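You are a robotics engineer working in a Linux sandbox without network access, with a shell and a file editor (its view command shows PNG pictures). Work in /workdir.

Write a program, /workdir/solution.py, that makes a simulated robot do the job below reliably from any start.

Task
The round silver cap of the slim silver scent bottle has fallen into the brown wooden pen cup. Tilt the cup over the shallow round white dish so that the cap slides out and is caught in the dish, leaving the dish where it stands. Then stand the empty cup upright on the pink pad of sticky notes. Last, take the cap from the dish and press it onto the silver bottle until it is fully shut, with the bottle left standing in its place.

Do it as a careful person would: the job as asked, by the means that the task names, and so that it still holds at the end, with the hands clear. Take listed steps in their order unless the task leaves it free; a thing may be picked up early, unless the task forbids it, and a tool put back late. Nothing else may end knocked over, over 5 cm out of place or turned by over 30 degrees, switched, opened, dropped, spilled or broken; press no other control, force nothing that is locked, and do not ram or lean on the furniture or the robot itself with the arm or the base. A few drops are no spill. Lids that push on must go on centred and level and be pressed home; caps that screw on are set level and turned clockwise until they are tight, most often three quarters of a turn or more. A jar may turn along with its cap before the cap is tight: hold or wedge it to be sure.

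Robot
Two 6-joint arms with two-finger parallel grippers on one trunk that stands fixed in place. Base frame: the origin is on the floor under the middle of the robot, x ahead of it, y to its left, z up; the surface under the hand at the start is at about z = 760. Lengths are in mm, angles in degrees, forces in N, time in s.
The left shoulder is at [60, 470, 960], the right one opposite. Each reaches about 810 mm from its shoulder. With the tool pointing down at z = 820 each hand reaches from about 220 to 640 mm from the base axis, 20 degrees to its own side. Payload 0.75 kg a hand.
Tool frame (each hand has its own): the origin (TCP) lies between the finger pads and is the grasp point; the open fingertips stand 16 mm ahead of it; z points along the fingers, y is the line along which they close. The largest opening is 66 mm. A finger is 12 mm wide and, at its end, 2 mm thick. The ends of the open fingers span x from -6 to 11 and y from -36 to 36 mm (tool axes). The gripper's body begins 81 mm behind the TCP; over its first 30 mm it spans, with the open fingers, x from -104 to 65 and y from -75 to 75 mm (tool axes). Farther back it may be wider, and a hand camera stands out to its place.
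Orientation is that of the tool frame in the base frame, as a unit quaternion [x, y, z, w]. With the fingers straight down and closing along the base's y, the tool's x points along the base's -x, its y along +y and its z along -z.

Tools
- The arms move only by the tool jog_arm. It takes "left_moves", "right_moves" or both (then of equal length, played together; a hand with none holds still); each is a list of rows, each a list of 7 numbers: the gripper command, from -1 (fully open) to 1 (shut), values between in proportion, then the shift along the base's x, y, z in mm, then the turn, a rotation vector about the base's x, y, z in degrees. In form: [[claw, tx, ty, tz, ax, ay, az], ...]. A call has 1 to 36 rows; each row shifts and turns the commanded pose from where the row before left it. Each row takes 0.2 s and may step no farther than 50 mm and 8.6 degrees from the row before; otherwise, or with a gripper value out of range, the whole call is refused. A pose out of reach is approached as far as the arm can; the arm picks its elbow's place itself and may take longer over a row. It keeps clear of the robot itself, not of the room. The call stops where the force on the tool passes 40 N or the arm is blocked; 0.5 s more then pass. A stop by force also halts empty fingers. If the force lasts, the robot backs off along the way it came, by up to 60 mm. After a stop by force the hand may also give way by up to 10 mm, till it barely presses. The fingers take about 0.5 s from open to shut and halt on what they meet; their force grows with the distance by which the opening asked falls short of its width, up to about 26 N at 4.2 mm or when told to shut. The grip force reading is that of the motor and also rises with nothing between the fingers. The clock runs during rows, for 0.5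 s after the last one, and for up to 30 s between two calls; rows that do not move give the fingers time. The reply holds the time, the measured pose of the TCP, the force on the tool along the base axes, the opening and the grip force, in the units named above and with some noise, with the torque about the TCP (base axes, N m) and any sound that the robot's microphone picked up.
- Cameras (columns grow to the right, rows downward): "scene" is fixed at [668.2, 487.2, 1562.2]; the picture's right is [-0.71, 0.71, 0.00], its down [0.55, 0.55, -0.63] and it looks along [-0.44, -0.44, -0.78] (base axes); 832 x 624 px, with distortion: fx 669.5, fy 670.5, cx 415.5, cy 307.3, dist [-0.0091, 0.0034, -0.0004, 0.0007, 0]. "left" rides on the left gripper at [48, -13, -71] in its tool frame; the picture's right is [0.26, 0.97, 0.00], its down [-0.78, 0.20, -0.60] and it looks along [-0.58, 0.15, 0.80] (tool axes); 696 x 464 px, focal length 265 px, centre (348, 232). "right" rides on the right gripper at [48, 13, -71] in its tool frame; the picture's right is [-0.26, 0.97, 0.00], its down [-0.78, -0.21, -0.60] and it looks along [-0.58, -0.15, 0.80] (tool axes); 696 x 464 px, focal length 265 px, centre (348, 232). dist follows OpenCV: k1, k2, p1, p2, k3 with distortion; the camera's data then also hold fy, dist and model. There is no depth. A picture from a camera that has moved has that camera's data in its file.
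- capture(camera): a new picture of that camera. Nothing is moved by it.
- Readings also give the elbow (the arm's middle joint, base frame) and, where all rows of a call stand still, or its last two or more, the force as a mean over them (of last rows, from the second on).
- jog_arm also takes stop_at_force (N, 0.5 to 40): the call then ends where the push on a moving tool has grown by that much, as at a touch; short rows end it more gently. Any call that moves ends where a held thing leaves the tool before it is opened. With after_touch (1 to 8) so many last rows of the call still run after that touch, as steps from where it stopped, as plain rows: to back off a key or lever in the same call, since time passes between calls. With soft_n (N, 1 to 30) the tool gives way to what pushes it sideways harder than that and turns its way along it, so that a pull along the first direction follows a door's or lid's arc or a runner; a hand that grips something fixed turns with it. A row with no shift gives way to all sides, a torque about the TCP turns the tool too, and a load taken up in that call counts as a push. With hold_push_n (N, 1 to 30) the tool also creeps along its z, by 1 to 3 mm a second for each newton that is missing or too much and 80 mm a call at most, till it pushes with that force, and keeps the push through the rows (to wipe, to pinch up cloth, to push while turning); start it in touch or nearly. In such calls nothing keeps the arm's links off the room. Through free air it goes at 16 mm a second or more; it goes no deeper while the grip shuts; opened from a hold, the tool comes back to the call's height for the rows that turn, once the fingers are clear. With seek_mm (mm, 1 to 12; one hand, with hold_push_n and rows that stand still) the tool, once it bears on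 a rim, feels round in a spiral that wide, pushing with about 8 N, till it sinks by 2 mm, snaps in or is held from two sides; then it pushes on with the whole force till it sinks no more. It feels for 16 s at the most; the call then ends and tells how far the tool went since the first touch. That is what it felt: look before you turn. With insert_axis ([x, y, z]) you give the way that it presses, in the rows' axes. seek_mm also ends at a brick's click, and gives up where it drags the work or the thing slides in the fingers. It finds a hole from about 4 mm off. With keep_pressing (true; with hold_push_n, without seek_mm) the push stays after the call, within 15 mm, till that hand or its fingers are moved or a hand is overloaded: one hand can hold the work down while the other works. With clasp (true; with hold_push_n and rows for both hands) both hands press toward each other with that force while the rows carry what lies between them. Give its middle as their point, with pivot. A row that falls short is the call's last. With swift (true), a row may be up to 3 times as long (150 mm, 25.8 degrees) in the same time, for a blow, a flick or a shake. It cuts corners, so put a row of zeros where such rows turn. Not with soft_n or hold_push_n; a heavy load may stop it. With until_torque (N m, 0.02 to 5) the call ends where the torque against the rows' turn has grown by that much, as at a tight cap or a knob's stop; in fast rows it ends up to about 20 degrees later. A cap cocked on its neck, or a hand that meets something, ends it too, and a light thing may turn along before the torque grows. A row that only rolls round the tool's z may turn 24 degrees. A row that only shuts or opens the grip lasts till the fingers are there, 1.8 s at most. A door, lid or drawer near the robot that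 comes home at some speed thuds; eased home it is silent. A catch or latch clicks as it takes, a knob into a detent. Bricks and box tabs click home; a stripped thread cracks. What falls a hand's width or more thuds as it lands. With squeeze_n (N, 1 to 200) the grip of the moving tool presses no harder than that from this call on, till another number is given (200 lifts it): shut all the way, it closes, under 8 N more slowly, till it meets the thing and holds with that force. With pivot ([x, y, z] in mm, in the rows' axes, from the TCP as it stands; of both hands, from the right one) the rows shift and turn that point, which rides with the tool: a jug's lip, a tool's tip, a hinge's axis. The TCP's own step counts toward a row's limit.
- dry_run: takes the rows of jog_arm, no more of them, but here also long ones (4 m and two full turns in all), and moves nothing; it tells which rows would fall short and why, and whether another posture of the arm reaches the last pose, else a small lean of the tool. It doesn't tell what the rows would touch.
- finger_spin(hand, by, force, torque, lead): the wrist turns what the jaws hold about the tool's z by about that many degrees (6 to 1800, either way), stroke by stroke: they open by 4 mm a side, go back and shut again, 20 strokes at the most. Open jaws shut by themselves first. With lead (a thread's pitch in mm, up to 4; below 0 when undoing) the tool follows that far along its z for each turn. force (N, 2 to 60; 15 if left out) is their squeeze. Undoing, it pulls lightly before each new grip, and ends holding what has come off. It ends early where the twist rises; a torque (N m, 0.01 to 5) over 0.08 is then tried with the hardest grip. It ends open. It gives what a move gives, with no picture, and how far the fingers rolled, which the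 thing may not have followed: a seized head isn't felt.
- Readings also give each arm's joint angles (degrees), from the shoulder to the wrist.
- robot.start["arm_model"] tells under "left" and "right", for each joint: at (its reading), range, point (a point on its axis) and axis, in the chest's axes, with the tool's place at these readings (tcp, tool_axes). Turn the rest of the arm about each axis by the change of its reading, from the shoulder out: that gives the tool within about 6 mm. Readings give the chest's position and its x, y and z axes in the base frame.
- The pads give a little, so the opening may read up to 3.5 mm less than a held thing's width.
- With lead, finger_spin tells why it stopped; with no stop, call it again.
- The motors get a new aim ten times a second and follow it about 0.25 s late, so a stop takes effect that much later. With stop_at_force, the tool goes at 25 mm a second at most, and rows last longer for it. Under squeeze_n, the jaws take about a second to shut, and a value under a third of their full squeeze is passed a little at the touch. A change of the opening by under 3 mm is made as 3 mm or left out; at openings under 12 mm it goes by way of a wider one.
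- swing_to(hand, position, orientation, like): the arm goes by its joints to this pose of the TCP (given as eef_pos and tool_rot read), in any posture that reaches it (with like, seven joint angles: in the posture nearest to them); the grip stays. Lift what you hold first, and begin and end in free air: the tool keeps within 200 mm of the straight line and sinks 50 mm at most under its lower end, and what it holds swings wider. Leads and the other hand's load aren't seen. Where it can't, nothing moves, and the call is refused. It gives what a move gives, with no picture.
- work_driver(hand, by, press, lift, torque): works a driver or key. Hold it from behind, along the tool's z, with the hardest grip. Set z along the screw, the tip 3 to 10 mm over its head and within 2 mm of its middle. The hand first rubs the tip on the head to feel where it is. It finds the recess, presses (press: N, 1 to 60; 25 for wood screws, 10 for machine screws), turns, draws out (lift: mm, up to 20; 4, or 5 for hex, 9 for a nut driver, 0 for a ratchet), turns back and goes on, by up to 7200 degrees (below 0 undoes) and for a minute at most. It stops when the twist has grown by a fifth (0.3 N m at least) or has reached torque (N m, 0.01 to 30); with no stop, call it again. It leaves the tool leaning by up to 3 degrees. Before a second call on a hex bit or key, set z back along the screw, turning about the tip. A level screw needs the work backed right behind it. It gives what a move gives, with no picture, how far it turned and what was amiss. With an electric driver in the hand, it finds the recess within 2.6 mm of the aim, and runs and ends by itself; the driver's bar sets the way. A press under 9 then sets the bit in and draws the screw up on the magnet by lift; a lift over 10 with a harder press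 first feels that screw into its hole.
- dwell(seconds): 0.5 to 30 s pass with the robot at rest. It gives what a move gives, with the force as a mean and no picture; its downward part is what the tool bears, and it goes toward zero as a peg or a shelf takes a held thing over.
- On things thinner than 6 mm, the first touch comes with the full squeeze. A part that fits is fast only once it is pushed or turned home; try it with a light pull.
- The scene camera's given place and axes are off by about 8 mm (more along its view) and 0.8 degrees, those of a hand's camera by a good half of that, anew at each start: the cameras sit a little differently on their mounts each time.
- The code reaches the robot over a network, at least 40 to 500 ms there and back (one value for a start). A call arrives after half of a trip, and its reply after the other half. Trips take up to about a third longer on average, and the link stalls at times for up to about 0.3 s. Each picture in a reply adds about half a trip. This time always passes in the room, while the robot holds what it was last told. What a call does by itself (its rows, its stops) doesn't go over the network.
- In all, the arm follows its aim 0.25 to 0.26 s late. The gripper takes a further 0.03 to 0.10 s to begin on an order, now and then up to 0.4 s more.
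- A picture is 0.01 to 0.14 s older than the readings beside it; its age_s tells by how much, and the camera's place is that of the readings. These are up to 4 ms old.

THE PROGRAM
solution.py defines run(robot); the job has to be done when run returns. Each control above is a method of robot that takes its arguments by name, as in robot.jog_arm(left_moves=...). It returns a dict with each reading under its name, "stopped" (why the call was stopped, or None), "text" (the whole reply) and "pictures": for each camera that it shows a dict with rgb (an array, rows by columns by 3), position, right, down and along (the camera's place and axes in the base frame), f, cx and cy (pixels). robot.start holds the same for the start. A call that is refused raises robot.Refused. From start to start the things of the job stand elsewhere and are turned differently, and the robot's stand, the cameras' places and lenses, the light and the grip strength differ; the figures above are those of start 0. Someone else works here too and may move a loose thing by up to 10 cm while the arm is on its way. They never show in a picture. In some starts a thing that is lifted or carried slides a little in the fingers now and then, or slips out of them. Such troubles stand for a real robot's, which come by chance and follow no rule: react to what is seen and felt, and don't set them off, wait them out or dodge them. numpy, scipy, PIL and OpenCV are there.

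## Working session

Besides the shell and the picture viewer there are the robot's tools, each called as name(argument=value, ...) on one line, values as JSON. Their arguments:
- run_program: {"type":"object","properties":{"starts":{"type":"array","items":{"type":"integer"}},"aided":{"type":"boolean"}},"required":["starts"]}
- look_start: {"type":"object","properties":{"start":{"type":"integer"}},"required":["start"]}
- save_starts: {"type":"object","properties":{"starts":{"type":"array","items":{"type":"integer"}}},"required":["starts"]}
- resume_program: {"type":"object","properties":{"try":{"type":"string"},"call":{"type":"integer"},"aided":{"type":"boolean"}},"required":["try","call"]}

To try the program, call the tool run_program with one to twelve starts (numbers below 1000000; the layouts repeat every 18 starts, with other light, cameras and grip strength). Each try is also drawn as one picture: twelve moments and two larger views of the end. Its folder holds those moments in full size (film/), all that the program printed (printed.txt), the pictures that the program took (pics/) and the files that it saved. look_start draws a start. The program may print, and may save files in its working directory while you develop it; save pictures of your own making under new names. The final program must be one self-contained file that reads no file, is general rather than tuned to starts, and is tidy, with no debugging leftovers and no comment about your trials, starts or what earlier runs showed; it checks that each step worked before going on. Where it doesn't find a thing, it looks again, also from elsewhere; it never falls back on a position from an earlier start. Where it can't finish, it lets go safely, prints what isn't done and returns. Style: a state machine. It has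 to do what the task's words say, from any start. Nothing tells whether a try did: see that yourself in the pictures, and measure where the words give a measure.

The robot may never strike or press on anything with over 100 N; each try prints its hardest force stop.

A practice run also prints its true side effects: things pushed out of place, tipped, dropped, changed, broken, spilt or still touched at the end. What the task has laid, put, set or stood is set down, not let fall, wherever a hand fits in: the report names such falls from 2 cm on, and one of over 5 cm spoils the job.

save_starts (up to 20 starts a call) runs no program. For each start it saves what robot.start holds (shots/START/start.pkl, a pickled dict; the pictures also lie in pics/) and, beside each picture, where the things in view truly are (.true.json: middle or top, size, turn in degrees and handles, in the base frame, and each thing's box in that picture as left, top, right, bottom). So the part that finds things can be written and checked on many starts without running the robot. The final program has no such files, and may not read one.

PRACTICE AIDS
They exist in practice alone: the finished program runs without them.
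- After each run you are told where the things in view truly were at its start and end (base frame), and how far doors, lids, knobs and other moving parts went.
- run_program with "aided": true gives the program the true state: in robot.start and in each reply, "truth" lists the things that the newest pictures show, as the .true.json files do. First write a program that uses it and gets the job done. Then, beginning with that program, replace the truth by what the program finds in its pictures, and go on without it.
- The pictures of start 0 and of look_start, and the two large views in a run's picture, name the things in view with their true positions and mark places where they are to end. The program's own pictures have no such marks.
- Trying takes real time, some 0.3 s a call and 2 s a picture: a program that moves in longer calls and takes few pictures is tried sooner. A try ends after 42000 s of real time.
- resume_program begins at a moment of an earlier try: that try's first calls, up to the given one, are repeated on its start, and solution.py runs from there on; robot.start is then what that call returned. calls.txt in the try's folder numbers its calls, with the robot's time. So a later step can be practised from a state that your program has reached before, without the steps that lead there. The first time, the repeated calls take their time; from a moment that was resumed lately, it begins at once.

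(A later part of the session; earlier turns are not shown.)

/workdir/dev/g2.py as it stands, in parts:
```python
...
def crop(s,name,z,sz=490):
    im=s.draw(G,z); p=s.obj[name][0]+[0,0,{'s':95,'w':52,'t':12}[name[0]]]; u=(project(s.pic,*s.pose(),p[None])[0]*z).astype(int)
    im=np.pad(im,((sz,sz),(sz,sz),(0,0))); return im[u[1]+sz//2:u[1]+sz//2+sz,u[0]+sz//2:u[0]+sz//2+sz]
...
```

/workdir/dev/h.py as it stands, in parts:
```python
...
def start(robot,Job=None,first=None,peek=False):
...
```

View /workdir/runs/068_start504/film.png

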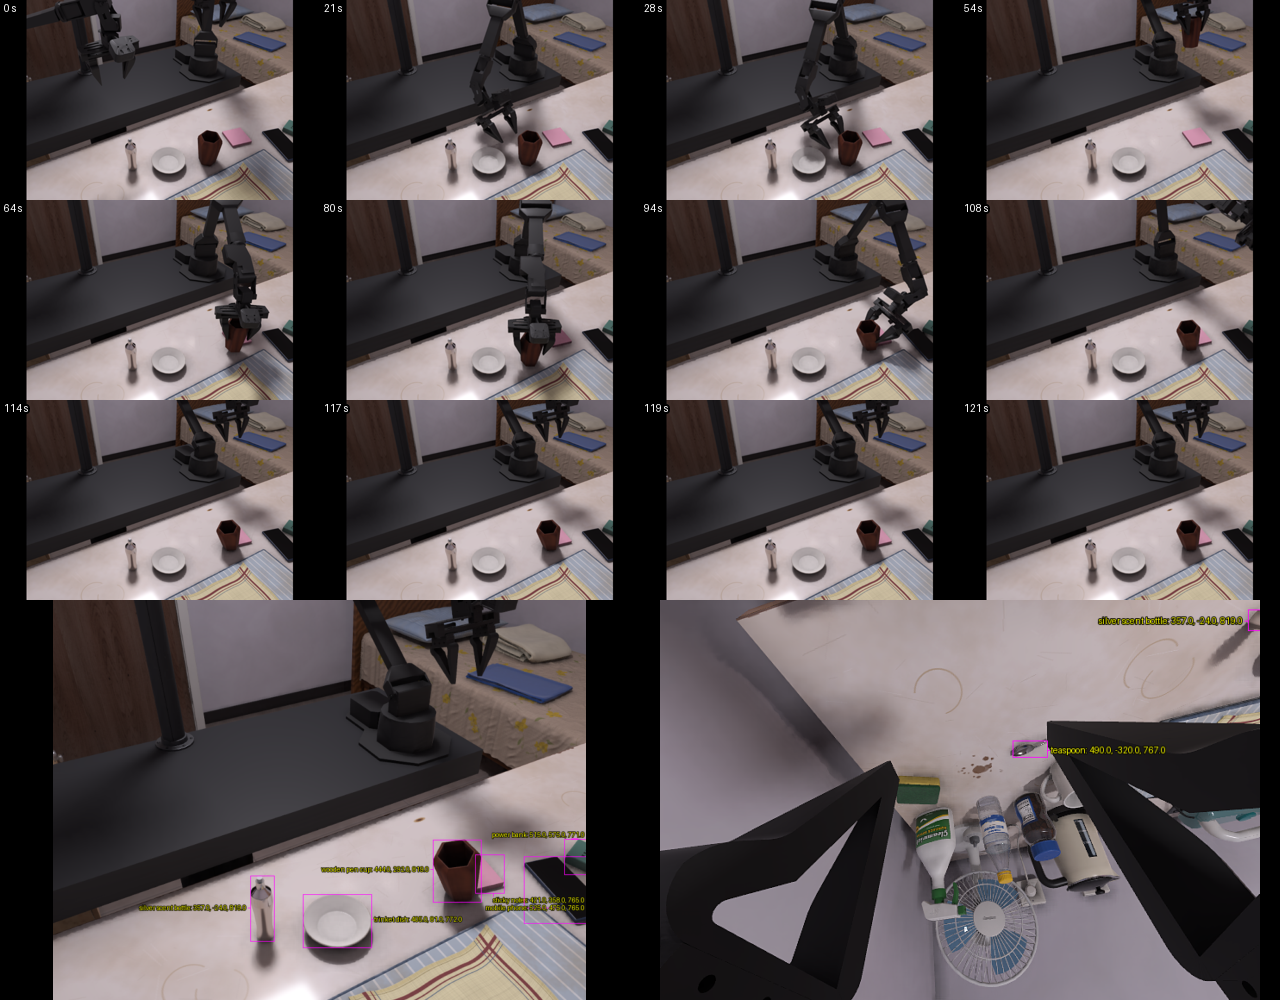

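```bash
cd /workdir; tr '\n' '|' < runs/068_start504/calls.txt; echo; ls runs/068_start504/pics/*.png | xargs -n1 basename | tr '\n' ' '; sed -n '/def put_cup_down/,/def look_for_cap/p' src/j_job.py; cat src/e_room.py; sed -n '1,/^def cap_/p' src/f_plans.py
```

```text
1 0.1 s capture|2 3.6 s jog_arm|3 3.7 s capture|4 9.4 s jog_arm|5 9.5 s capture|6 9.7 s capture|7 9.9 s capture|8 20.6 s jog_arm|9 21.9 s jog_arm|10 22.0 s capture|11 22.5 s capture|12 28.4 s jog_arm|13 28.6 s capture|14 30.2 s jog_arm|15 30.3 s capture|16 31.9 s jog_arm|17 32.0 s capture|18 33.0 s jog_arm|19 34.4 s jog_arm|20 35.6 s jog_arm|21 35.7 s capture|22 41.9 s jog_arm|23 42.0 s capture|24 46.0 s jog_arm|25 53.9 s jog_arm|26 54.9 s jog_arm|27 55.2 s capture|28 63.1 s jog_arm|29 63.2 s capture|30 64.3 s capture|31 64.6 s capture|32 70.0 s jog_arm|33 70.8 s jog_arm|34 70.9 s capture|35 73.0 s jog_arm|36 74.1 s jog_arm|37 74.9 s jog_arm|38 75.0 s capture|39 78.3 s jog_arm|40 80.1 s jog_arm|41 83.1 s jog_arm|42 88.2 s jog_arm|43 89.4 s swing_to|44 94.2 s jog_arm|45 95.5 s jog_arm|46 95.6 s capture|47 100.4 s jog_arm|48 102.8 s jog_arm|49 107.1 s jog_arm|50 108.2 s swing_to|51 112.5 s jog_arm|52 112.5 s capture|53 113.5 s capture|54 114.4 s capture|55 115.2 s capture|56 116.2 s capture|57 117.0 s capture|58 117.9 s capture|59 118.9 s capture|60 119.9 s capture|61 120.9 s capture|
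000_left.png 000_right.png 000_scene.png 001_left.png 003_right.png 006_scene.png 007_left.png 008_right.png 012_scene.png 013_left.png 016_left.png 018_left.png 020_left.png 025_left.png 028_left.png 033_scene.png 036_left.png 037_scene.png 038_left.png 042_left.png 046_left.png 058_scene.png 066_scene.png 067_scene.png 068_scene.png 069_scene.png 070_scene.png 071_scene.png 072_scene.png 073_scene.png 074_scene.png 075_scene.png     def put_cup_down(self):
        """Sets the cup on a free spot, if possible on one from which an arm can take it on.
        A cup that has turned too far in the fingers to be stood is laid on its side."""
        arm, plans = self.arm, []
        for leans, spot in itertools.product((STANDING_LEANS, [LYING_LEAN]), free_spots(self.room(), self.cup_home)):
            if plans and (plans[-1].leads_on or plans[0].lean not in leans):
                break
            plan = cup_stand(arm, self.room(), arm.load, spot, leans)
            onward = plan and self.cup_plan(settled(plan.end @ arm.load.frame))
            if onward:
                plan.leads_on, plan.taker, plan.merit = onward.leads_on, onward.arm, plan.merit + onward.merit
                plans.append(plan)
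        plan = best_of(plans)
        if not plan:
            raise Setback("there is no room to put the cup down")
        if not self.bring_cup(plan):
            return self.put_cup_down
        cup, _ = self.set_down(None, plan.foot, lambda foot: stood(arm.load, foot, plan.heading, plan.lean), 66)
        self.leave_cup(cup)
        self.failures.clear()
        if plan.taker is not arm:
            self.failures[arm] = 5
            self.layout.correct(-self.layout.error / 2)
        return self.recover if plan.lean == LYING_LEAN else self.next_step()

    # -- the cap

    def look_for_cap(self, place, most):
# ---------------------------------------------------------------- keeping clear

def finger_corners(opening):
    """Sets of points on both fingers in the tool's frame, each with the room that it needs."""
    depths = np.array([16, 8, 0, -8, -16, -27, -38, -50, -70])
    sides = np.interp(depths, [-70, -25, 16], [-28, -17, -3]), np.interp(depths, [-70, -15, 16], [28, 14.5, 8.5])
    faces = np.interp(depths, [-70, -25, -10], [6, 4, 0]), np.interp(depths, [-50, -15, 16], [30, 15.5, 2.5])
    points = np.vstack([np.c_[x, sign * (opening / 2 + y), depths] for x in sides for y in faces for sign in (1, -1)])
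    needs = np.interp(points[:, 2], [-50, -15, 16], [8, 4, 1])
    return [(points[needs == need], need) for need in np.unique(needs)]


class Load:
    """A held thing, its pose in the tool's frame, and how well that fitted the last picture."""

    def __init__(self, shape, frame, fit=math.inf):
        self.shape, self.frame, self.fit = shape, frame, fit
        rings = np.linspace(0, shape.height, 2 + int(shape.height / 20))
        radii = np.interp(rings, shape.profile[:, 1], shape.profile[:, 0])
        self.points = carry(frame, np.vstack([shape.hull] + [ring_points(r, z, 12)[0] for r, z in zip(radii, rings)]))

    def differs(self, other):
        """Whether it sits so differently in the fingers that a plan made for the other does not hold."""
        shift = carry(self.frame - other.frame, self.shape.middle)
        return size(shift) > 5 or angle_between(self.frame[:3, 2], other.frame[:3, 2]) > 5


class Room:
    """What a hand has to keep clear of: the table, the robot's own deck, the things of the job,
    the unknown clutter that may stand farther off than back, and balls that cover the other arm."""
    DECK_EDGE, DECK_TOP = 195.0, 835.0
    LOW_CLUTTER, TALL_CLUTTER = 12.0, 130.0

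    def __init__(self, things, back, balls=()):
        self.things = {shape: inverse(frame) for shape, frame in things.items()}
        self.back, self.balls = back, balls

    def gaps(self, points, skip=()):
        """How near the points come to each obstacle."""
        x, z = points[..., 0], points[..., 2]
        found = {"table": z - TABLE, "deck": np.maximum(x - self.DECK_EDGE, z - self.DECK_TOP),
                 "clutter": np.maximum(self.back - x, z - TABLE - self.TALL_CLUTTER)}
        found |= {shape: shape.distance(carry(into, points))
                  for shape, into in self.things.items() if shape not in skip}
        if self.balls:
            found["arm"] = np.array([np.linalg.norm(points - place, axis=-1) - radius for place, radius in self.balls])
        return {obstacle: float(gaps.min()) for obstacle, gaps in found.items()}

    def margins(self, arm, path, opening=66.0, load=None, touching=()):
        """The room to spare from each obstacle along a path; fingers and load may meet the things in touching."""
        links = [arm.links(posture) for posture in path]
        tools = np.array([tool for _, _, tool in links])

        def placed(points):
            return points @ tools[:, :3, :3].transpose(0, 2, 1) + tools[:, None, :3, 3]

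        parts = [(np.array([np.linspace(wrist, elbow, 8) for elbow, wrist, _ in links]), 45, ())]
        parts += [(placed(points), need, touching) for points, need in finger_corners(opening)]
        parts += [(placed(load.points), 0, touching)] if load else []
        spare = {obstacle: gap - (self.LOW_CLUTTER if obstacle == "table" else 8)
                 for obstacle, gap in self.gaps(placed(arm.body)).items()}
        for points, need, skip in parts:
            for obstacle, gap in self.gaps(points, skip).items():
                spare[obstacle] = min(spare[obstacle], gap - need)
        return spare

    def clearance(self, *arguments, **options):
        return min(self.margins(*arguments, **options).values())


def raised(arm, posture, lift):
    """A posture with the tool higher up, drawn in towards the shoulder as far as need be."""
    frame = arm.forward(posture)
    inward = unit((arm.shoulder - arm.links(posture)[1]) * [1, 1, 0])
    for draw in (0, 20, 50):
        found = arm.posture(shifted(frame, UP * lift + inward * draw), posture)
        if found is not None:
            return found
    return posture - [0, lift / 8, 0, 0, 0, 0]


def route(arm, room, start, goal, opening=66.0, load=None, steepest=180.0):
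    """A path through free air, over whatever is in the way, or None. It comes
    close to an obstacle only if its ends do, and leans the load by steepest at most."""
    ends = room.margins(arm, [start, goal], opening, load)
    best, best_merit = None, -math.inf
    for first, last in ((0, 0), (40, 0), (0, 40), (40, 40), (100, 0), (0, 100), (100, 40), (40, 100), (100, 100),
                        (170, 100), (100, 170), (170, 170)):
        corners = [start, *[raised(arm, p, lift) for p, lift in ((start, first), (goal, last)) if lift], goal]
        path = [posture for a, b in zip(corners, corners[1:]) for posture in blend(a, b)]
        leans = [angle_between((arm.forward(p) @ load.frame)[:3, 2], UP) for p in path] if load else [0]
        spare = room.margins(arm, path, opening, load)
        if max(leans) > max(steepest, leans[0] + 3) or any(spare[each] < min(ends[each] - 2, 6) for each in ends):
            continue
        midway = room.margins(arm, path[3:-3], opening, load) if len(path) > 6 else ends
        lack = (sum(max(0.0, min(ends[each] - 2, 35) - spare[each]) for each in ends)
                + sum(max(0.0, 35 - gap) for gap in midway.values()) * (len(path) > 6))
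        if -lack - 0.15 * len(path) > best_merit:
            best, best_merit = path, -lack - 0.15 * len(path)
            if lack < 1:
                break
    return best


# ---------------------------------------------------------------- plans

POURING_TILTS = (50, 70, 90, 100, 110, 120, 130, 138, 146, 153)
CAP_HOLDS = {0: 4, 12: 1, 25: 0, 37: 1, 47: 3, 55: 6}
TURNING_HOLDS = list(itertools.product((0, 25, -25, 40, 52, -45, -60), (0, 180)))
CAP_RESTS = [aim(heading, 0)[:, 2] for heading in range(0, 360, 15)] + [UP]
STANDING_LEANS, LYING_LEAN = (0, 5, 10, 15, 20), 84
HOOKING_LEAN, SLANT = 17.0, 0.4
BERTH = 10.0


class Move:
    """A straight approach that an arm can make: its postures, its first and last pose, and its merit."""

    def __init__(self, arm, path, spare, berth):
        self.arm, self.path, self.spare, self.berth = arm, path, spare, berth
        self.start, self.end = arm.forward(path[0]), arm.forward(path[-1])
        leeway = min(arm.leeway(posture) for posture in path)
        wrist = min(abs(posture[4]) for posture in path)
        stretch = max(0.0, *(66 - posture[2] for posture in path))
        twist = abs(path[-1][3]) + abs(path[-1][5])
        close_by = np.abs(path[0] - arm.joints).max() < 25
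        self.merit = (min(spare, 8) + 0.6 * min(berth, 30) - 18 + 5 * close_by
                      + 0.3 * min(leeway, 30) + 0.5 * min(wrist, 25) - 0.3 * stretch - 0.01 * twist)

    def lead_into(self, following):
        """Bends the wrist to the side that leaves the shorter way to the following move, if it can."""
        start = self.arm.posture(self.start, following.path[0], 6)
        path = self.arm.trace([self.arm.forward(posture) for posture in self.path[1:]], start, 6)
        if path:
            self.path = [start, *path]


def feasible(arm, room, frames, opening, load=None, touching=(), least=0.0):
    """The better way for an arm to run through the poses with room to spare, or None.
    Things that topple get a wider berth."""
    if not arm.postures(frames[-1], 8):
        return None
    moves, margins = [], None
    for start in arm.postures(frames[0], 6):
        path = arm.trace(frames[1:], start, 6)
        if path is not None and min(abs(posture[4]) for posture in [start, *path]) > arm.STRAIGHT_WRIST + 2:
            margins = margins or room.margins(arm, [start, *path], opening, load, touching)
            berth = min(margins.get(shape, 30) if shape not in touching else 30 for shape in (CUP, BOTTLE, CAPPED))
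            if min(margins.values()) < least or berth < BERTH:
                return None
            moves.append(Move(arm, [start, *path], min(margins.values()), berth))
    return best_of(moves)


def best_of(plans):
    return max((plan for plan in plans if plan), key=lambda plan: plan.merit, default=None)


def cup_approach(grasp, axis=UP):
    inward = unit(np.cross(grasp[:3, 1], axis))
    return [shifted(grasp, axis * rise - inward * back) for back, rise in ((92, 20), (55, 7), (25, 2), (0, 0))]


def cup_grasps(arm, room, cup):
    """Grasps from the side, as high up as the cup is slim enough, with the fingers on two of its corners."""
    for side, skew, (pitch, height) in itertools.product(range(6), (0, -5, 5), ((35, 40), (31, 41), (41, 38))):
        axes = aim(60 * side + skew, pitch)
        grasp = cup @ pose(UP * height - axes @ [3, 0, 4], axes)
        if grasp[2, 2] > -0.5:
            continue
        move = feasible(arm, room, cup_approach(grasp, cup[:3, 2]), 66, touching=[CUP])
        if move and arm.trace([shifted(grasp, UP * 20)], move.path[-1], 6):
            move.merit -= 0.5 * abs(skew) + 0.2 * abs(pitch - 35)
            yield move


def leaning(load, support, heading, lean):
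    """The tool's axes, of the given heading, at which the load leans away from the hand over a support."""
    axes = align(load.frame[:3, 2], support[:3, 2])
    axes = turn(support[:3, 2] * wrap(heading - heading_of(axes[:, 1]) + 90)) @ axes
    return turn(about_z(heading)[:, 1] * lean) @ axes


def stood(load, foot, heading, lean):
    """The tool's pose at which the held cup stands on a foot."""
    axes = leaning(load, foot, heading, lean)
    return pose(foot[:3, 3] + UP * 0.3 * lean - axes @ load.frame[:3, 3], axes)


def pad_top(pad):
    return shifted(pad, pad[:3, 2] * PAD.height)


def cup_stand(arm, room, load, foot, leans=STANDING_LEANS):
    """How to set the held cup down and draw the hand away, beginning where the camera sees the place past the cup.
    If the cup has turned so far that the hand would meet the table, it is set down with a lean and rights itself."""
    for lean in leans:
        moves = []
        for heading in arm.radial(foot[:3, 3]) + np.arange(-75, 76, 15):
            down = stood(load, foot, heading, lean)
            for cost, start in ((0, (-40, 80, 35)), (0, (-40, -80, 35)), (8, (-55, 0, 32))):
                frames = [shifted(down, about_z(heading) @ shift) for shift in (start, UP * 22, UP * (1 + lean / 20))]
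                move = feasible(arm, room, frames, 56, load, touching=[PAD], least=-1.0)
                away = move and arm.trace(cup_approach(down, (down @ load.frame)[:3, 2])[::-1], move.path[-1], 6)
                if away and room.clearance(arm, away) > -2 and min(abs(step[4]) for step in away) > arm.STRAIGHT_WRIST:
                    move.foot, move.heading, move.lean, move.merit = foot, heading, lean, move.merit - cost
                    moves.append(move)
        if moves:
            return best_of(moves)
    return None


def free_spots(room, near):
    """Places on the table where the cup can stand well clear of the other things, the nearest first."""
    spots = [np.r_[near[:2], TABLE], *block((340, 500), (-200, 280), (TABLE, TABLE), 40)]
    free = [spot for spot in spots
            if all(shape.distance(carry(into, spot + UP * 5)) > 55 for shape, into in room.things.items())]
    return [pose(spot) for spot in sorted(free, key=lambda spot: size(spot - near))]


def tipped(load, heading, pitch, side, tilt):
    """The tool's axes at which the held cup leans by tilt, rolled over to the given side.
    As long as its mouth is up, the cup is kept from leaning its weight back towards the palm."""
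    axis = load.frame[:3, 2]
    balanced = math.degrees(math.asin(-axis[2] * math.cos(math.radians(tilt))))
    lowest = min(max(pitch, balanced), 178 - tilt - math.degrees(math.asin(-axis[2])))
    down = math.radians(lowest)
    cosine = (math.cos(math.radians(tilt)) + axis[2] * math.sin(down)) / (math.hypot(*axis[:2]) * math.cos(down))
    return aim(heading, lowest, side * math.degrees(math.acos(np.clip(cosine, -1, 1))) - heading_of(-axis))


def cup_pour(arm, room, load, dish):
    """A roll of the cup through POURING_TILTS, with its lip low over the dish and aimed at its middle."""
    mouth = carry(load.frame, UP * CUP.height)
    moves = []
    radial = arm.radial(dish[:3, 3])
    for heading, pitch, side in itertools.product(radial + np.arange(-60, 61, 15), (0, 11, 22), (1, -1)):
        frames, heights = [], []
        for tilt in POURING_TILTS:
            axes = tipped(load, heading, pitch, side, tilt)
            axis = axes @ load.frame[:3, 2]
            lip = axes @ mouth + unit(axis * axis[2] - UP) * 25
            height = np.interp(tilt, [50, 90, 110], [150, 65, 42])
            frame = pose(dish[:3, 3] - unit(axis * [1, 1, 0]) * 28 + UP * height - lip, axes)
            points = carry(frame, np.vstack([arm.body, load.points]))
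            for _ in range(3):
                rise = max(0.0, 12 - min(room.gaps(points, [BOTTLE]).values()))
                frame, points, height = shifted(frame, UP * rise), points + UP * rise, height + rise
            frames.append(frame)
            heights.append(height)
        move = feasible(arm, room, frames, 56, load, least=-1.0)
        if move:
            move.merit -= 0.3 * heights[-5] + heights[-2]
            moves.append(move)
    return best_of(moves)


def overlook(arm, room, place, earlier=(), rolls=(0, -130, 130)):
    """A pose from which the hand's camera looks steeply down on a place, past the fingers,
    and if possible not along one of the earlier lines of sight."""
    moves = []
    for swing, pitch, roll, distance in itertools.product((0, -25, 25), (85, 72, 58, 45), rolls, (70, 110)):
        axes = aim(arm.radial(place) + swing, pitch, roll)
        move = feasible(arm, room, [pose(place + UP * 20 - axes @ [-15, 0, distance], axes)], 66, least=15)
        if move and move.berth > 25:
            move.sight = axes @ [-63, -13 * arm.sign, 71 + distance]
            move.merit -= (0.4 * abs(angle_between(move.sight, -UP) - 32) + 0.2 * distance + 0.03 * abs(roll)
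                           + sum(max(0.0, 30 - angle_between(move.sight, sight)) for sight in earlier))
            moves.append(move)
    return best_of(moves)


def lookout(arm, room, place):
    """A pose, higher than any of the things, from which the hand's camera sees the table round a place."""
    radial = arm.radial(place)
    frames = (pose(place + about_z(radial) @ [-back, 0, 200], aim(radial, 80)) for back in (170, 220, 270))
    return next(filter(None, (feasible(arm, room, [frame], 66, least=5) for frame in frames)), None)


def cap_hold(heading, pitch, roll, depth=7.0):
```

```bash
cd /workdir; python3 - <<'E'
from PIL import Image,ImageDraw
d='runs/068_start504/pics/'
names=['020_left','025_left','028_left','036_left','038_left','042_left','046_left','058_scene']
W,H=520,347
s=Image.new('RGB',(W*3,H*3))
names=names[:7]+['037_scene','058_scene']
for i,n in enumerate(names):
    im=Image.open(d+n+'.png').convert('RGB')
    if 'scene' in n: im=im.crop((412,290,832,570))
    im=im.resize((W,H)).point(lambda v:255*(v/255)**.7); ImageDraw.Draw(im).text((4,4),n,fill='yellow'); s.paste(im,((i%3)*W,(i//3)*H))
s.save('tmp/s.png')
E
sed -n '/^def could_be_held/,/^def glitter_spot/p' src/g_find.py | head -120; grep -n "^def settled" -A14 src/*.py;  grep -n "^def standing" -A8 src/*.py; sed -n '1,/^def track/p' src/g_find.py
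```

```text
def could_be_held(shape, frame):
    """Whether a pose in the tool's frame lies between the fingertips, and clear of the palm and the camera."""
    points = carry(inverse(frame), [(3, 0, 8), (0, 0, -72), (48, 0, -71)])
    pinch, palm, camera = shape.distance(points)
    highest = 80 if frame[2, 2] < 0 else 57
    return pinch < 4 and points[0, 2] < highest and min(palm, camera) > 0 and abs(carry(frame, UP * 25)[1]) < 7


def cup_cover(view, frame):
    """The brown that the cup's silhouette takes in, less what is not brown; near 1 at best."""
    return float((view.wood * view.region(carry(frame, CUP.hull), 4)).sum())


class HeldSighting(Sighting):
    """A sighting between the fingers. The cup's colour counts as well as its edges;
    for the cap, the length of the edges that are in sight counts."""

    def __init__(self, view, shape, frame):
        super().__init__(view, shape, frame)
        if shape is CUP:
            cover = cup_cover(view, frame)
            self.merit, self.sure = self.fit * self.share ** 0.1 + 2 * cover, self.fit > 0.5 and self.fit + cover > 1.35
        else:
            in_sight = self.share * len(view.outline(shape, frame)[0])
            self.merit, self.sure = self.fit * math.sqrt(in_sight / 200), self.fit > 0.4


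def best_hold(view, shape, tool, seeds):
    """The best sighting between the fingers that the seeds lead to, or None."""
    for _ in range(2):
        found = [HeldSighting(view, shape, refine([view], shape, seed, Prior(seed, 4, 4))) for seed in seeds]
        found = [each for each in found if each.share > 0.15 and could_be_held(shape, inverse(tool) @ each.frame)]
        found.sort(key=lambda each: 0.02 * abs(carry(inverse(tool) @ each.frame, UP * 25)[1]) - each.merit)
        seeds = [each.frame for each in found[:4]]
    return found[0] if found else None


def slid_seeds(view, tool, shape, guesses):
    """The likeliest poses of a held thing that has slid and turned a little."""
    pinch = carry(tool, [3, 0, 6])
    seeds = [shifted(turned(guess, turn(tool[:3, 1] * angle), pinch), unit(pinch - view.eye) * depth)
             for guess in guesses for angle in range(-42, 43, 7) for depth in range(-12, 13, 4)]
    return [seed for seed in sweep(view, shape, seeds, 55, 200) if could_be_held(shape, inverse(tool) @ seed)][:30]


def swung_cup_seeds(view, tool):
    """The likeliest of all the poses that the cup can have between the fingers."""
    holds = [inverse(pose(np.array([offset, 0, height]) - aim(0, pitch) @ [3, 0, 6], aim(0, pitch)))
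             for pitch in range(-60, 150, 5) for height in range(8, 80, 6) for offset in range(-20, 21, 5)]
    seeds = sorted((tool @ hold for hold in holds if could_be_held(CUP, hold)), key=lambda seed: -cup_cover(view, seed))
    return [refine([view], CUP, seed, Prior(seed, 4, 4), (24, 16, 12, 8)) for seed in seeds[:30]]


def follow_load(arm, view):
    """Measures anew how the held thing sits in the fingers, between which it may have slid and turned."""
    shape, tool, guess = arm.load.shape, arm.tool, arm.held
    if arm.opening < shape.radius:
        raise Setback(f"the {NAMES[shape]} has slipped out of the fingers")
    seen, others = HeldSighting(view, shape, track(view, shape, guess, 2, 3).frame), []
    if seen.fit < arm.load.fit - 0.06:
        guesses = [guess]
        if shape is CAP and seen.fit < GOOD_FIT[CAP]:
            guesses.append(turned(guess, turn(tool[:3, 1] * 180), carry(guess, CAP.middle)))
        others.append(best_hold(view, shape, tool, slid_seeds(view, tool, shape, guesses)))
    if shape is CUP:
        whole = view.with_nothing_hidden()
        others.append(best_hold(whole, CUP, tool, swung_cup_seeds(whole, tool)))
    other = best_of(others)
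    if other and other.merit > seen.merit + 0.03:
        seen = other
    note("load", seen, difference(arm.load.frame, inverse(tool) @ seen.frame), arm.opening)
    if seen.sure and could_be_held(shape, inverse(tool) @ seen.frame):
        arm.load = Load(shape, inverse(tool) @ seen.frame, seen.fit)
    elif shape is CUP:
        raise Setback("the cup is not made out in the fingers")


def resting(frame, dish):
    """The cap raised or lowered until it touches the dish, or the table that the dish stands on."""
    points = carry(inverse(dish) @ frame, CAP.hull)
    radii = np.hypot(points[:, 0], points[:, 1])
    return shifted(frame, UP * (np.where(radii < DISH.radius, DISH.surface(radii), 0) - points[:, 2]).max())


def at_rest(frame, dish):
    """The nearest pose in which the cap stays put: on its side with both ends borne,
    or on one end, leaning inwards if it stands on the dish's slope."""
    middle, axis = carry(frame, CAP.middle), frame[:3, 2]
    inward = (dish[:3, 3] - middle) * [1, 1, 0]
    if abs(axis[2]) > 0.8:
        most = np.interp(size(inward), [8, 18, DISH.radius, DISH.radius + 1], [0, 0.4, 0.4, 0])
        rest = axis[2] * (UP + unit(inward) * np.clip(axis @ unit(inward) / axis[2], 0, most))
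    else:
        level = unit(axis * [1, 1, 0])
        radii = np.array([size(level * end - inward) for end in (-17, 17)])
        foot, top = np.where(radii < DISH.radius, DISH.surface(radii + 2), 0)
        rest = level * 34 + UP * (top - foot)
    return resting(turned(frame, align(axis, rest), middle), dish)


def reversed_cap(frame):
    return turned(frame, turn(frame[:3, 0] * 180), carry(frame, CAP.middle))


def glitter_spot(view, dish, near, within):
src/g_find.py:23:def settled(cup):
src/g_find.py-24-    """How the cup comes to rest on the table: on its foot, or on its side."""
src/g_find.py-25-    if cup[2, 2] > 0.5:
src/g_find.py-26-        return standing(cup)
src/g_find.py-27-    return pose((*cup[:2, 3], TABLE + 24), aim(heading_of(cup[:3, 2]), LYING_LEAN - 90, 30))
src/g_find.py-28-
src/g_find.py-29-
src/g_find.py-30-def colour_fits(view, shape, frame):
src/g_find.py-31-    """Whether the thing has its own colour, judged against the table round about."""
src/g_find.py-32-    inner = view.region(carry(frame, shape.middle + (shape.hull - shape.middle) * 0.75)) * view.free
src/g_find.py-33-    if not inner.any():
src/g_find.py-34-        return False
src/g_find.py-35-    red, green, blue = (np.median(view.image[inner > 0], 0) + 2) / view.white
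src/g_find.py-36-    if shape is CUP:
src/g_find.py-37-        return red > 1.3 * green and green < 0.55
src/g_find.py:17:def standing(frame):
src/g_find.py-18-    """The same place and turn, upright on the table."""
src/g_find.py-19-    axes = align(frame[:3, 2], UP) @ frame[:3, :3]
src/g_find.py-20-    return pose((*frame[:2, 3], TABLE), axes)
src/g_find.py-21-
src/g_find.py-22-
src/g_find.py-23-def settled(cup):
src/g_find.py-24-    """How the cup comes to rest on the table: on its foot, or on its side."""
src/g_find.py-25-    if cup[2, 2] > 0.5:
# ---------------------------------------------------------------- finding things

GOOD_FIT = {CUP: 0.6, DISH: 0.62, PAD: 0.5, BOTTLE: 0.5, CAP: 0.5, CAPPED: 0.42}
NAMES = {CUP: "cup", DISH: "dish", PAD: "pad", BOTTLE: "bottle", CAP: "cap", CAPPED: "bottle"}
CAP_GLITTER = 0.66


class Sighting:
    """A pose fitted to a picture, how well it fits, and how much of the outline was in sight."""

    def __init__(self, view, shape, frame):
        self.frame = frame
        self.fit, self.share = view.agreement(shape, frame)
        self.merit = self.fit * math.sqrt(self.share)


def standing(frame):
    """The same place and turn, upright on the table."""
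    axes = align(frame[:3, 2], UP) @ frame[:3, :3]
    return pose((*frame[:2, 3], TABLE), axes)


def settled(cup):
    """How the cup comes to rest on the table: on its foot, or on its side."""
    if cup[2, 2] > 0.5:
        return standing(cup)
    return pose((*cup[:2, 3], TABLE + 24), aim(heading_of(cup[:3, 2]), LYING_LEAN - 90, 30))


def colour_fits(view, shape, frame):
    """Whether the thing has its own colour, judged against the table round about."""
    inner = view.region(carry(frame, shape.middle + (shape.hull - shape.middle) * 0.75)) * view.free
    if not inner.any():
        return False
    red, green, blue = (np.median(view.image[inner > 0], 0) + 2) / view.white
    if shape is CUP:
        return red > 1.3 * green and green < 0.55
    if shape is PAD:
        return red > 1.14 * green and blue > 1.05 * green and green > 0.2
    return 0.88 < red / green < 1.2 and 0.88 < blue / green < 1.05 and green > (0.55 if shape is DISH else 0.3)


def turns_of(shape, step=15):
    return [about_z(angle) for angle in range(0, 360 // shape.sides, step)] if isinstance(shape, Prism) else [np.eye(3)]


def search(view, shape, near=None, middle_height=None, turns=None):
    """Sightings of a thing anywhere on the near part of the table, or round a place; best first."""
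    level = TABLE + (middle_height or shape.middle[2])
    spacing = 56 if view.fixed else 36
    rows, columns = view.free.shape
    seeds = []
    for pixel in itertools.product(range(spacing // 2, columns, spacing), range(spacing // 2, rows, spacing)):
        place = view.at_height(np.array(pixel), level)
        margin = spacing * min(size(place - view.eye), 1200 if view.fixed else 400) / view.focal[0]
        if on_work_area(place, margin) and (near is None or size(place[:2] - near[:2]) < 140 + margin):
            seeds += [pose(place - axes @ shape.middle, axes) for axes in turns or turns_of(shape)]
    found = []
    for seed in sweep(view, shape, seeds, spacing // 2 + 3, 200, 1.0):
        middle = carry(seed, shape.middle)
        seed = shifted(seed, view.at_height(view.pixels(middle), level) - middle)
        known = any(size(seed[:2, 3] - sighting.frame[:2, 3]) < 12 for sighting in found)
        if not known and on_work_area(seed[:3, 3]) and colour_fits(view, shape, seed):
            prior = Prior(seed, [12, 12, 3], 0.7) if view.fixed and not turns else Prior(seed, [15, 15, 8], 2.5)
            found.append(Sighting(view, shape, refine([view], shape, seed, prior, (4, 3, 2, 1.5))))
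            if len(found) == 12:
                break
    return sorted(found, key=lambda sighting: -sighting.merit)


def on_work_area(place, margin=0.0):
    return 215 - margin < place[0] < 740 + margin and -400 - margin < place[1] < 700 + margin


def seeds_near(view, shape, prior, place, lean=0.0):
    """The expected pose, and the likeliest others within twice place mm of it, some of them leaning."""
    middle = prior.centre(shape, prior.frame)
    distance = size(middle - view.eye)
    reach = int(np.clip(2 * place * view.focal[0] / distance, 6, 90))
    depths = np.linspace(-1.5 * place, 1.5 * place, 1 + 2 * int(1.5 * place / (0.03 * distance) + 0.5))
    seeds = [shifted(prior.frame, unit(middle - view.eye) * (depth - depths.mean())) for depth in depths]
    if shape is CUP:
        seeds += [seed @ pose(axes=about_z(angle)) for seed in seeds for angle in (-15, 15)]
    elif lean and shape in (BOTTLE, CAPPED):
        seeds += [turned(seed, turn(about_z(way)[:, 0] * lean), prior.centre(shape, seed))
                  for seed in seeds for way in range(0, 360, 60)]
    return [prior.frame, *sweep(view, shape, seeds, reach, 4)]


def track(view, shape, guess, place, tilt, pivot=None, kind=Sighting):
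```

View /workdir/tmp/s.png

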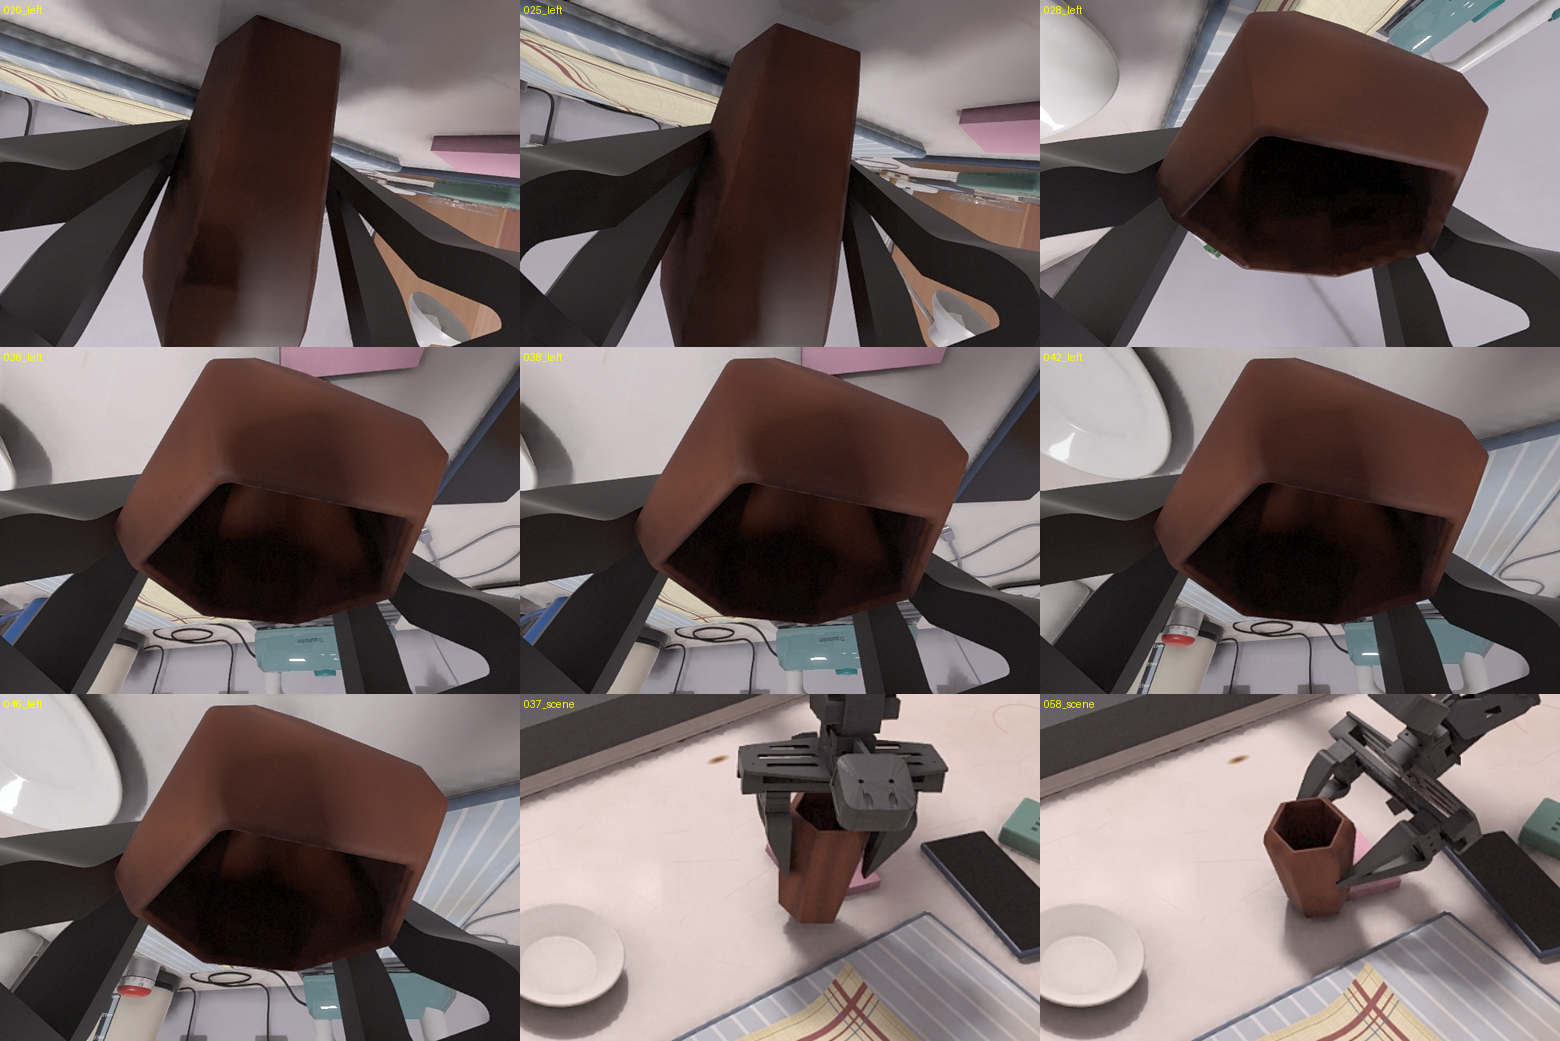

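```bash
cd /workdir; cat > solution.py <<'E'
def run(robot):
    print(" | ".join(l for l in robot.start["text"].split("\n") if not l.startswith(("right","chest"))))
    for cam in("left","scene"):
        for e in robot.capture(camera=cam)["truth"]:
            if "cup" in e["name"]: print(e["name"],e["centre"],e["tilt"])
E
```

```text
(no output)
```

resume_program(try="068_start504", call=40, aided=true)

```text
start 504: the program ran to its end; ended at 80 s after 2 calls; force stops 0; side effects: none; picture: runs/069_start504/film.png
truly, at the start (base frame, mm): wooden pen cup middle [451.0, 201.0, 812.0], turned -167.0 degrees; trinket dish middle [405.0, 81.0, 772.0], turned 174.0 degrees; sticky notes middle [421.0, 358.0, 765.0], turned 78.0 degrees; silver scent bottle middle [357.0, -24.0, 819.0], turned -131.0 degrees
truly, at the end (base frame, mm): wooden pen cup middle [457.0, 206.0, 812.0], turned 149.0 degrees; trinket dish middle [405.0, 81.0, 772.0], turned 174.0 degrees; sticky notes middle [421.0, 358.0, 765.0], turned 78.0 degrees; silver scent bottle middle [357.0, -24.0, 819.0], turned -131.0 degrees; table ironing board middle [665.0, 150.0, 768.0], turned -90.0 degrees; creased handkerchief middle [668.0, 147.0, 777.0], its own corners [[526.0, 285.0, 778.0], [528.0, 26.0, 780.0], [793.0, 20.0, 777.0], [791.0, 279.0, 781.0]], 100% lying open; mobile phone middle [525.0, 475.0, 765.0], turned 76.0 degrees; power bank middle [515.0, 575.0, 771.0], turned 108.0 degrees; mug middle [665.0, -180.0, 807.0], turned -125.0 degrees; teaspoon middle [490.0, -320.0, 767.0], turned -78.0 degrees; grey charging lead middle [789.0, 494.0, 782.0]
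truly, parts that move: dial turns from 0 (shut) to 355 (open) degrees: 0 at the start, 0 to 0 on the way, 0 at the end; iron heat dial turns from 0 (shut) to 270 (open) degrees: 0 at the start, 0 to 0 on the way, 0 at the end
time: 80.1 | left_eef_pos: [474.6, 198.8, 826.8] | left_tool_rot: [0.286, 0.954, -0.008, 0.085] | left_force: [1.0, 0.1, 0.1] | left_mean force: [1.53, -0.84, 0.31] | left_torque: [0.02, 0.2, 0.01] | left_gripper_width: 66.0 | left_grip_force: 0.1 | left_joint angles: [34.0, 31.7, 0.0, 90.5, -2.7, 48.2, 2.3] | left_elbow: [232.9, 353.1, 1183.8] | left joints allow a turn about the tool's z of: [170.0, -170.0]
wooden pen cup [457.0, 206.0, 812.0] 0
wooden pen cup [457.0, 206.0, 812.0] 0
```

resume_program(try="068_start504", call=41, aided=true)

```text
start 504: the program ran to its end; ended at 84 s after 2 calls; force stops 0; side effects: wood cup is still touched; picture: runs/070_start504/film.png
truly, at the start (base frame, mm): wooden pen cup middle [451.0, 201.0, 812.0], turned -167.0 degrees; trinket dish middle [405.0, 81.0, 772.0], turned 174.0 degrees; sticky notes middle [421.0, 358.0, 765.0], turned 78.0 degrees; silver scent bottle middle [357.0, -24.0, 819.0], turned -131.0 degrees
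truly, at the end (base frame, mm): wooden pen cup middle [409.0, 236.0, 818.0], turned 148.0 degrees; trinket dish middle [405.0, 81.0, 772.0], turned 174.0 degrees; sticky notes middle [421.0, 358.0, 765.0], turned 78.0 degrees; silver scent bottle middle [357.0, -24.0, 819.0], turned -131.0 degrees; mobile phone middle [525.0, 475.0, 765.0], turned 76.0 degrees; table ironing board middle [665.0, 150.0, 768.0], turned -90.0 degrees; creased handkerchief middle [668.0, 147.0, 777.0], its own corners [[526.0, 285.0, 778.0], [528.0, 26.0, 780.0], [793.0, 20.0, 777.0], [791.0, 279.0, 781.0]], 100% lying open; grey lead plug middle [641.0, 438.0, 763.0], turned 113.0 degrees; power bank middle [515.0, 575.0, 771.0], turned 108.0 degrees; teaspoon middle [490.0, -320.0, 767.0], turned -78.0 degrees
time: 83.1 | left_eef_pos: [401.1, 245.4, 858.9] | left_tool_rot: [0.285, 0.954, -0.013, 0.092] | left_force: [14.3, -8.0, -5.8] | left_torque: [0.11, 0.37, 0.01] | left_gripper_width: 66.0 | left_grip_force: 0.0 | left_joint angles: [34.2, 14.4, 0.0, 112.6, -2.7, 42.5, 2.8] | left_elbow: [169.1, 395.8, 1236.1] | left joints allow a turn about the tool's z of: [180.0, -170.0]
wooden pen cup [409.0, 236.0, 818.0] 17
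wooden pen cup [409.0, 236.0, 818.0] 17
```

resume_program(try="068_start504", call=42, aided=true)

```text
start 504: the program ran to its end; ended at 89 s after 2 calls; force stops 0; side effects: chrome scent/cap tipped; wood cup is still touched; picture: runs/071_start504/film.png
truly, at the start (base frame, mm): wooden pen cup middle [451.0, 201.0, 812.0], turned -167.0 degrees; trinket dish middle [405.0, 81.0, 772.0], turned 174.0 degrees; sticky notes middle [421.0, 358.0, 765.0], turned 78.0 degrees; silver scent bottle middle [357.0, -24.0, 819.0], turned -131.0 degrees
truly, at the end (base frame, mm): wooden pen cup middle [600.0, 288.0, 960.0], turned 157.0 degrees; trinket dish middle [405.0, 81.0, 772.0], turned 174.0 degrees; sticky notes middle [421.0, 358.0, 765.0], turned 78.0 degrees; silver scent bottle middle [357.0, -24.0, 819.0], turned -131.0 degrees; creased handkerchief middle [668.0, 147.0, 777.0], its own corners [[526.0, 285.0, 778.0], [528.0, 26.0, 780.0], [793.0, 20.0, 777.0], [791.0, 279.0, 781.0]], 100% lying open; table ironing board middle [665.0, 150.0, 768.0], turned -90.0 degrees; mobile phone middle [525.0, 475.0, 765.0], turned 76.0 degrees; iron heat dial middle [915.0, 290.0, 853.0], turned to 0.0 degrees (shut 0.0, open 270.0); grey charging lead middle [789.0, 494.0, 782.0]; power bank middle [515.0, 575.0, 771.0], turned 108.0 degrees; iron middle [915.0, 305.0, 850.0], turned -90.0 degrees; silicone iron rest middle [915.0, 305.0, 767.0], turned -90.0 degrees; teaspoon middle [490.0, -320.0, 767.0], turned -78.0 degrees
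truly, parts that move: iron heat dial turns from 0 (shut) to 270 (open) degrees: 0 at the start, 0 to 0 on the way, 0 at the end
time: 88.2 | left_eef_pos: [587.2, 290.5, 993.6] | left_tool_rot: [0.301, 0.829, 0.061, 0.468] | left_force: [-1.7, -0.1, 3.5] | left_torque: [0.07, 0.25, 0.19] | left_gripper_width: 66.0 | left_grip_force: 0.2 | left_joint angles: [21.5, 12.7, 0.0, 104.0, -45.8, 10.4, 22.9] | left_elbow: [176.1, 424.8, 1239.1] | left joints allow a turn about the tool's z of: [200.0, -150.0]
wooden pen cup [601.0, 288.0, 960.0] 26
wooden pen cup [601.0, 288.0, 960.0] 27
```

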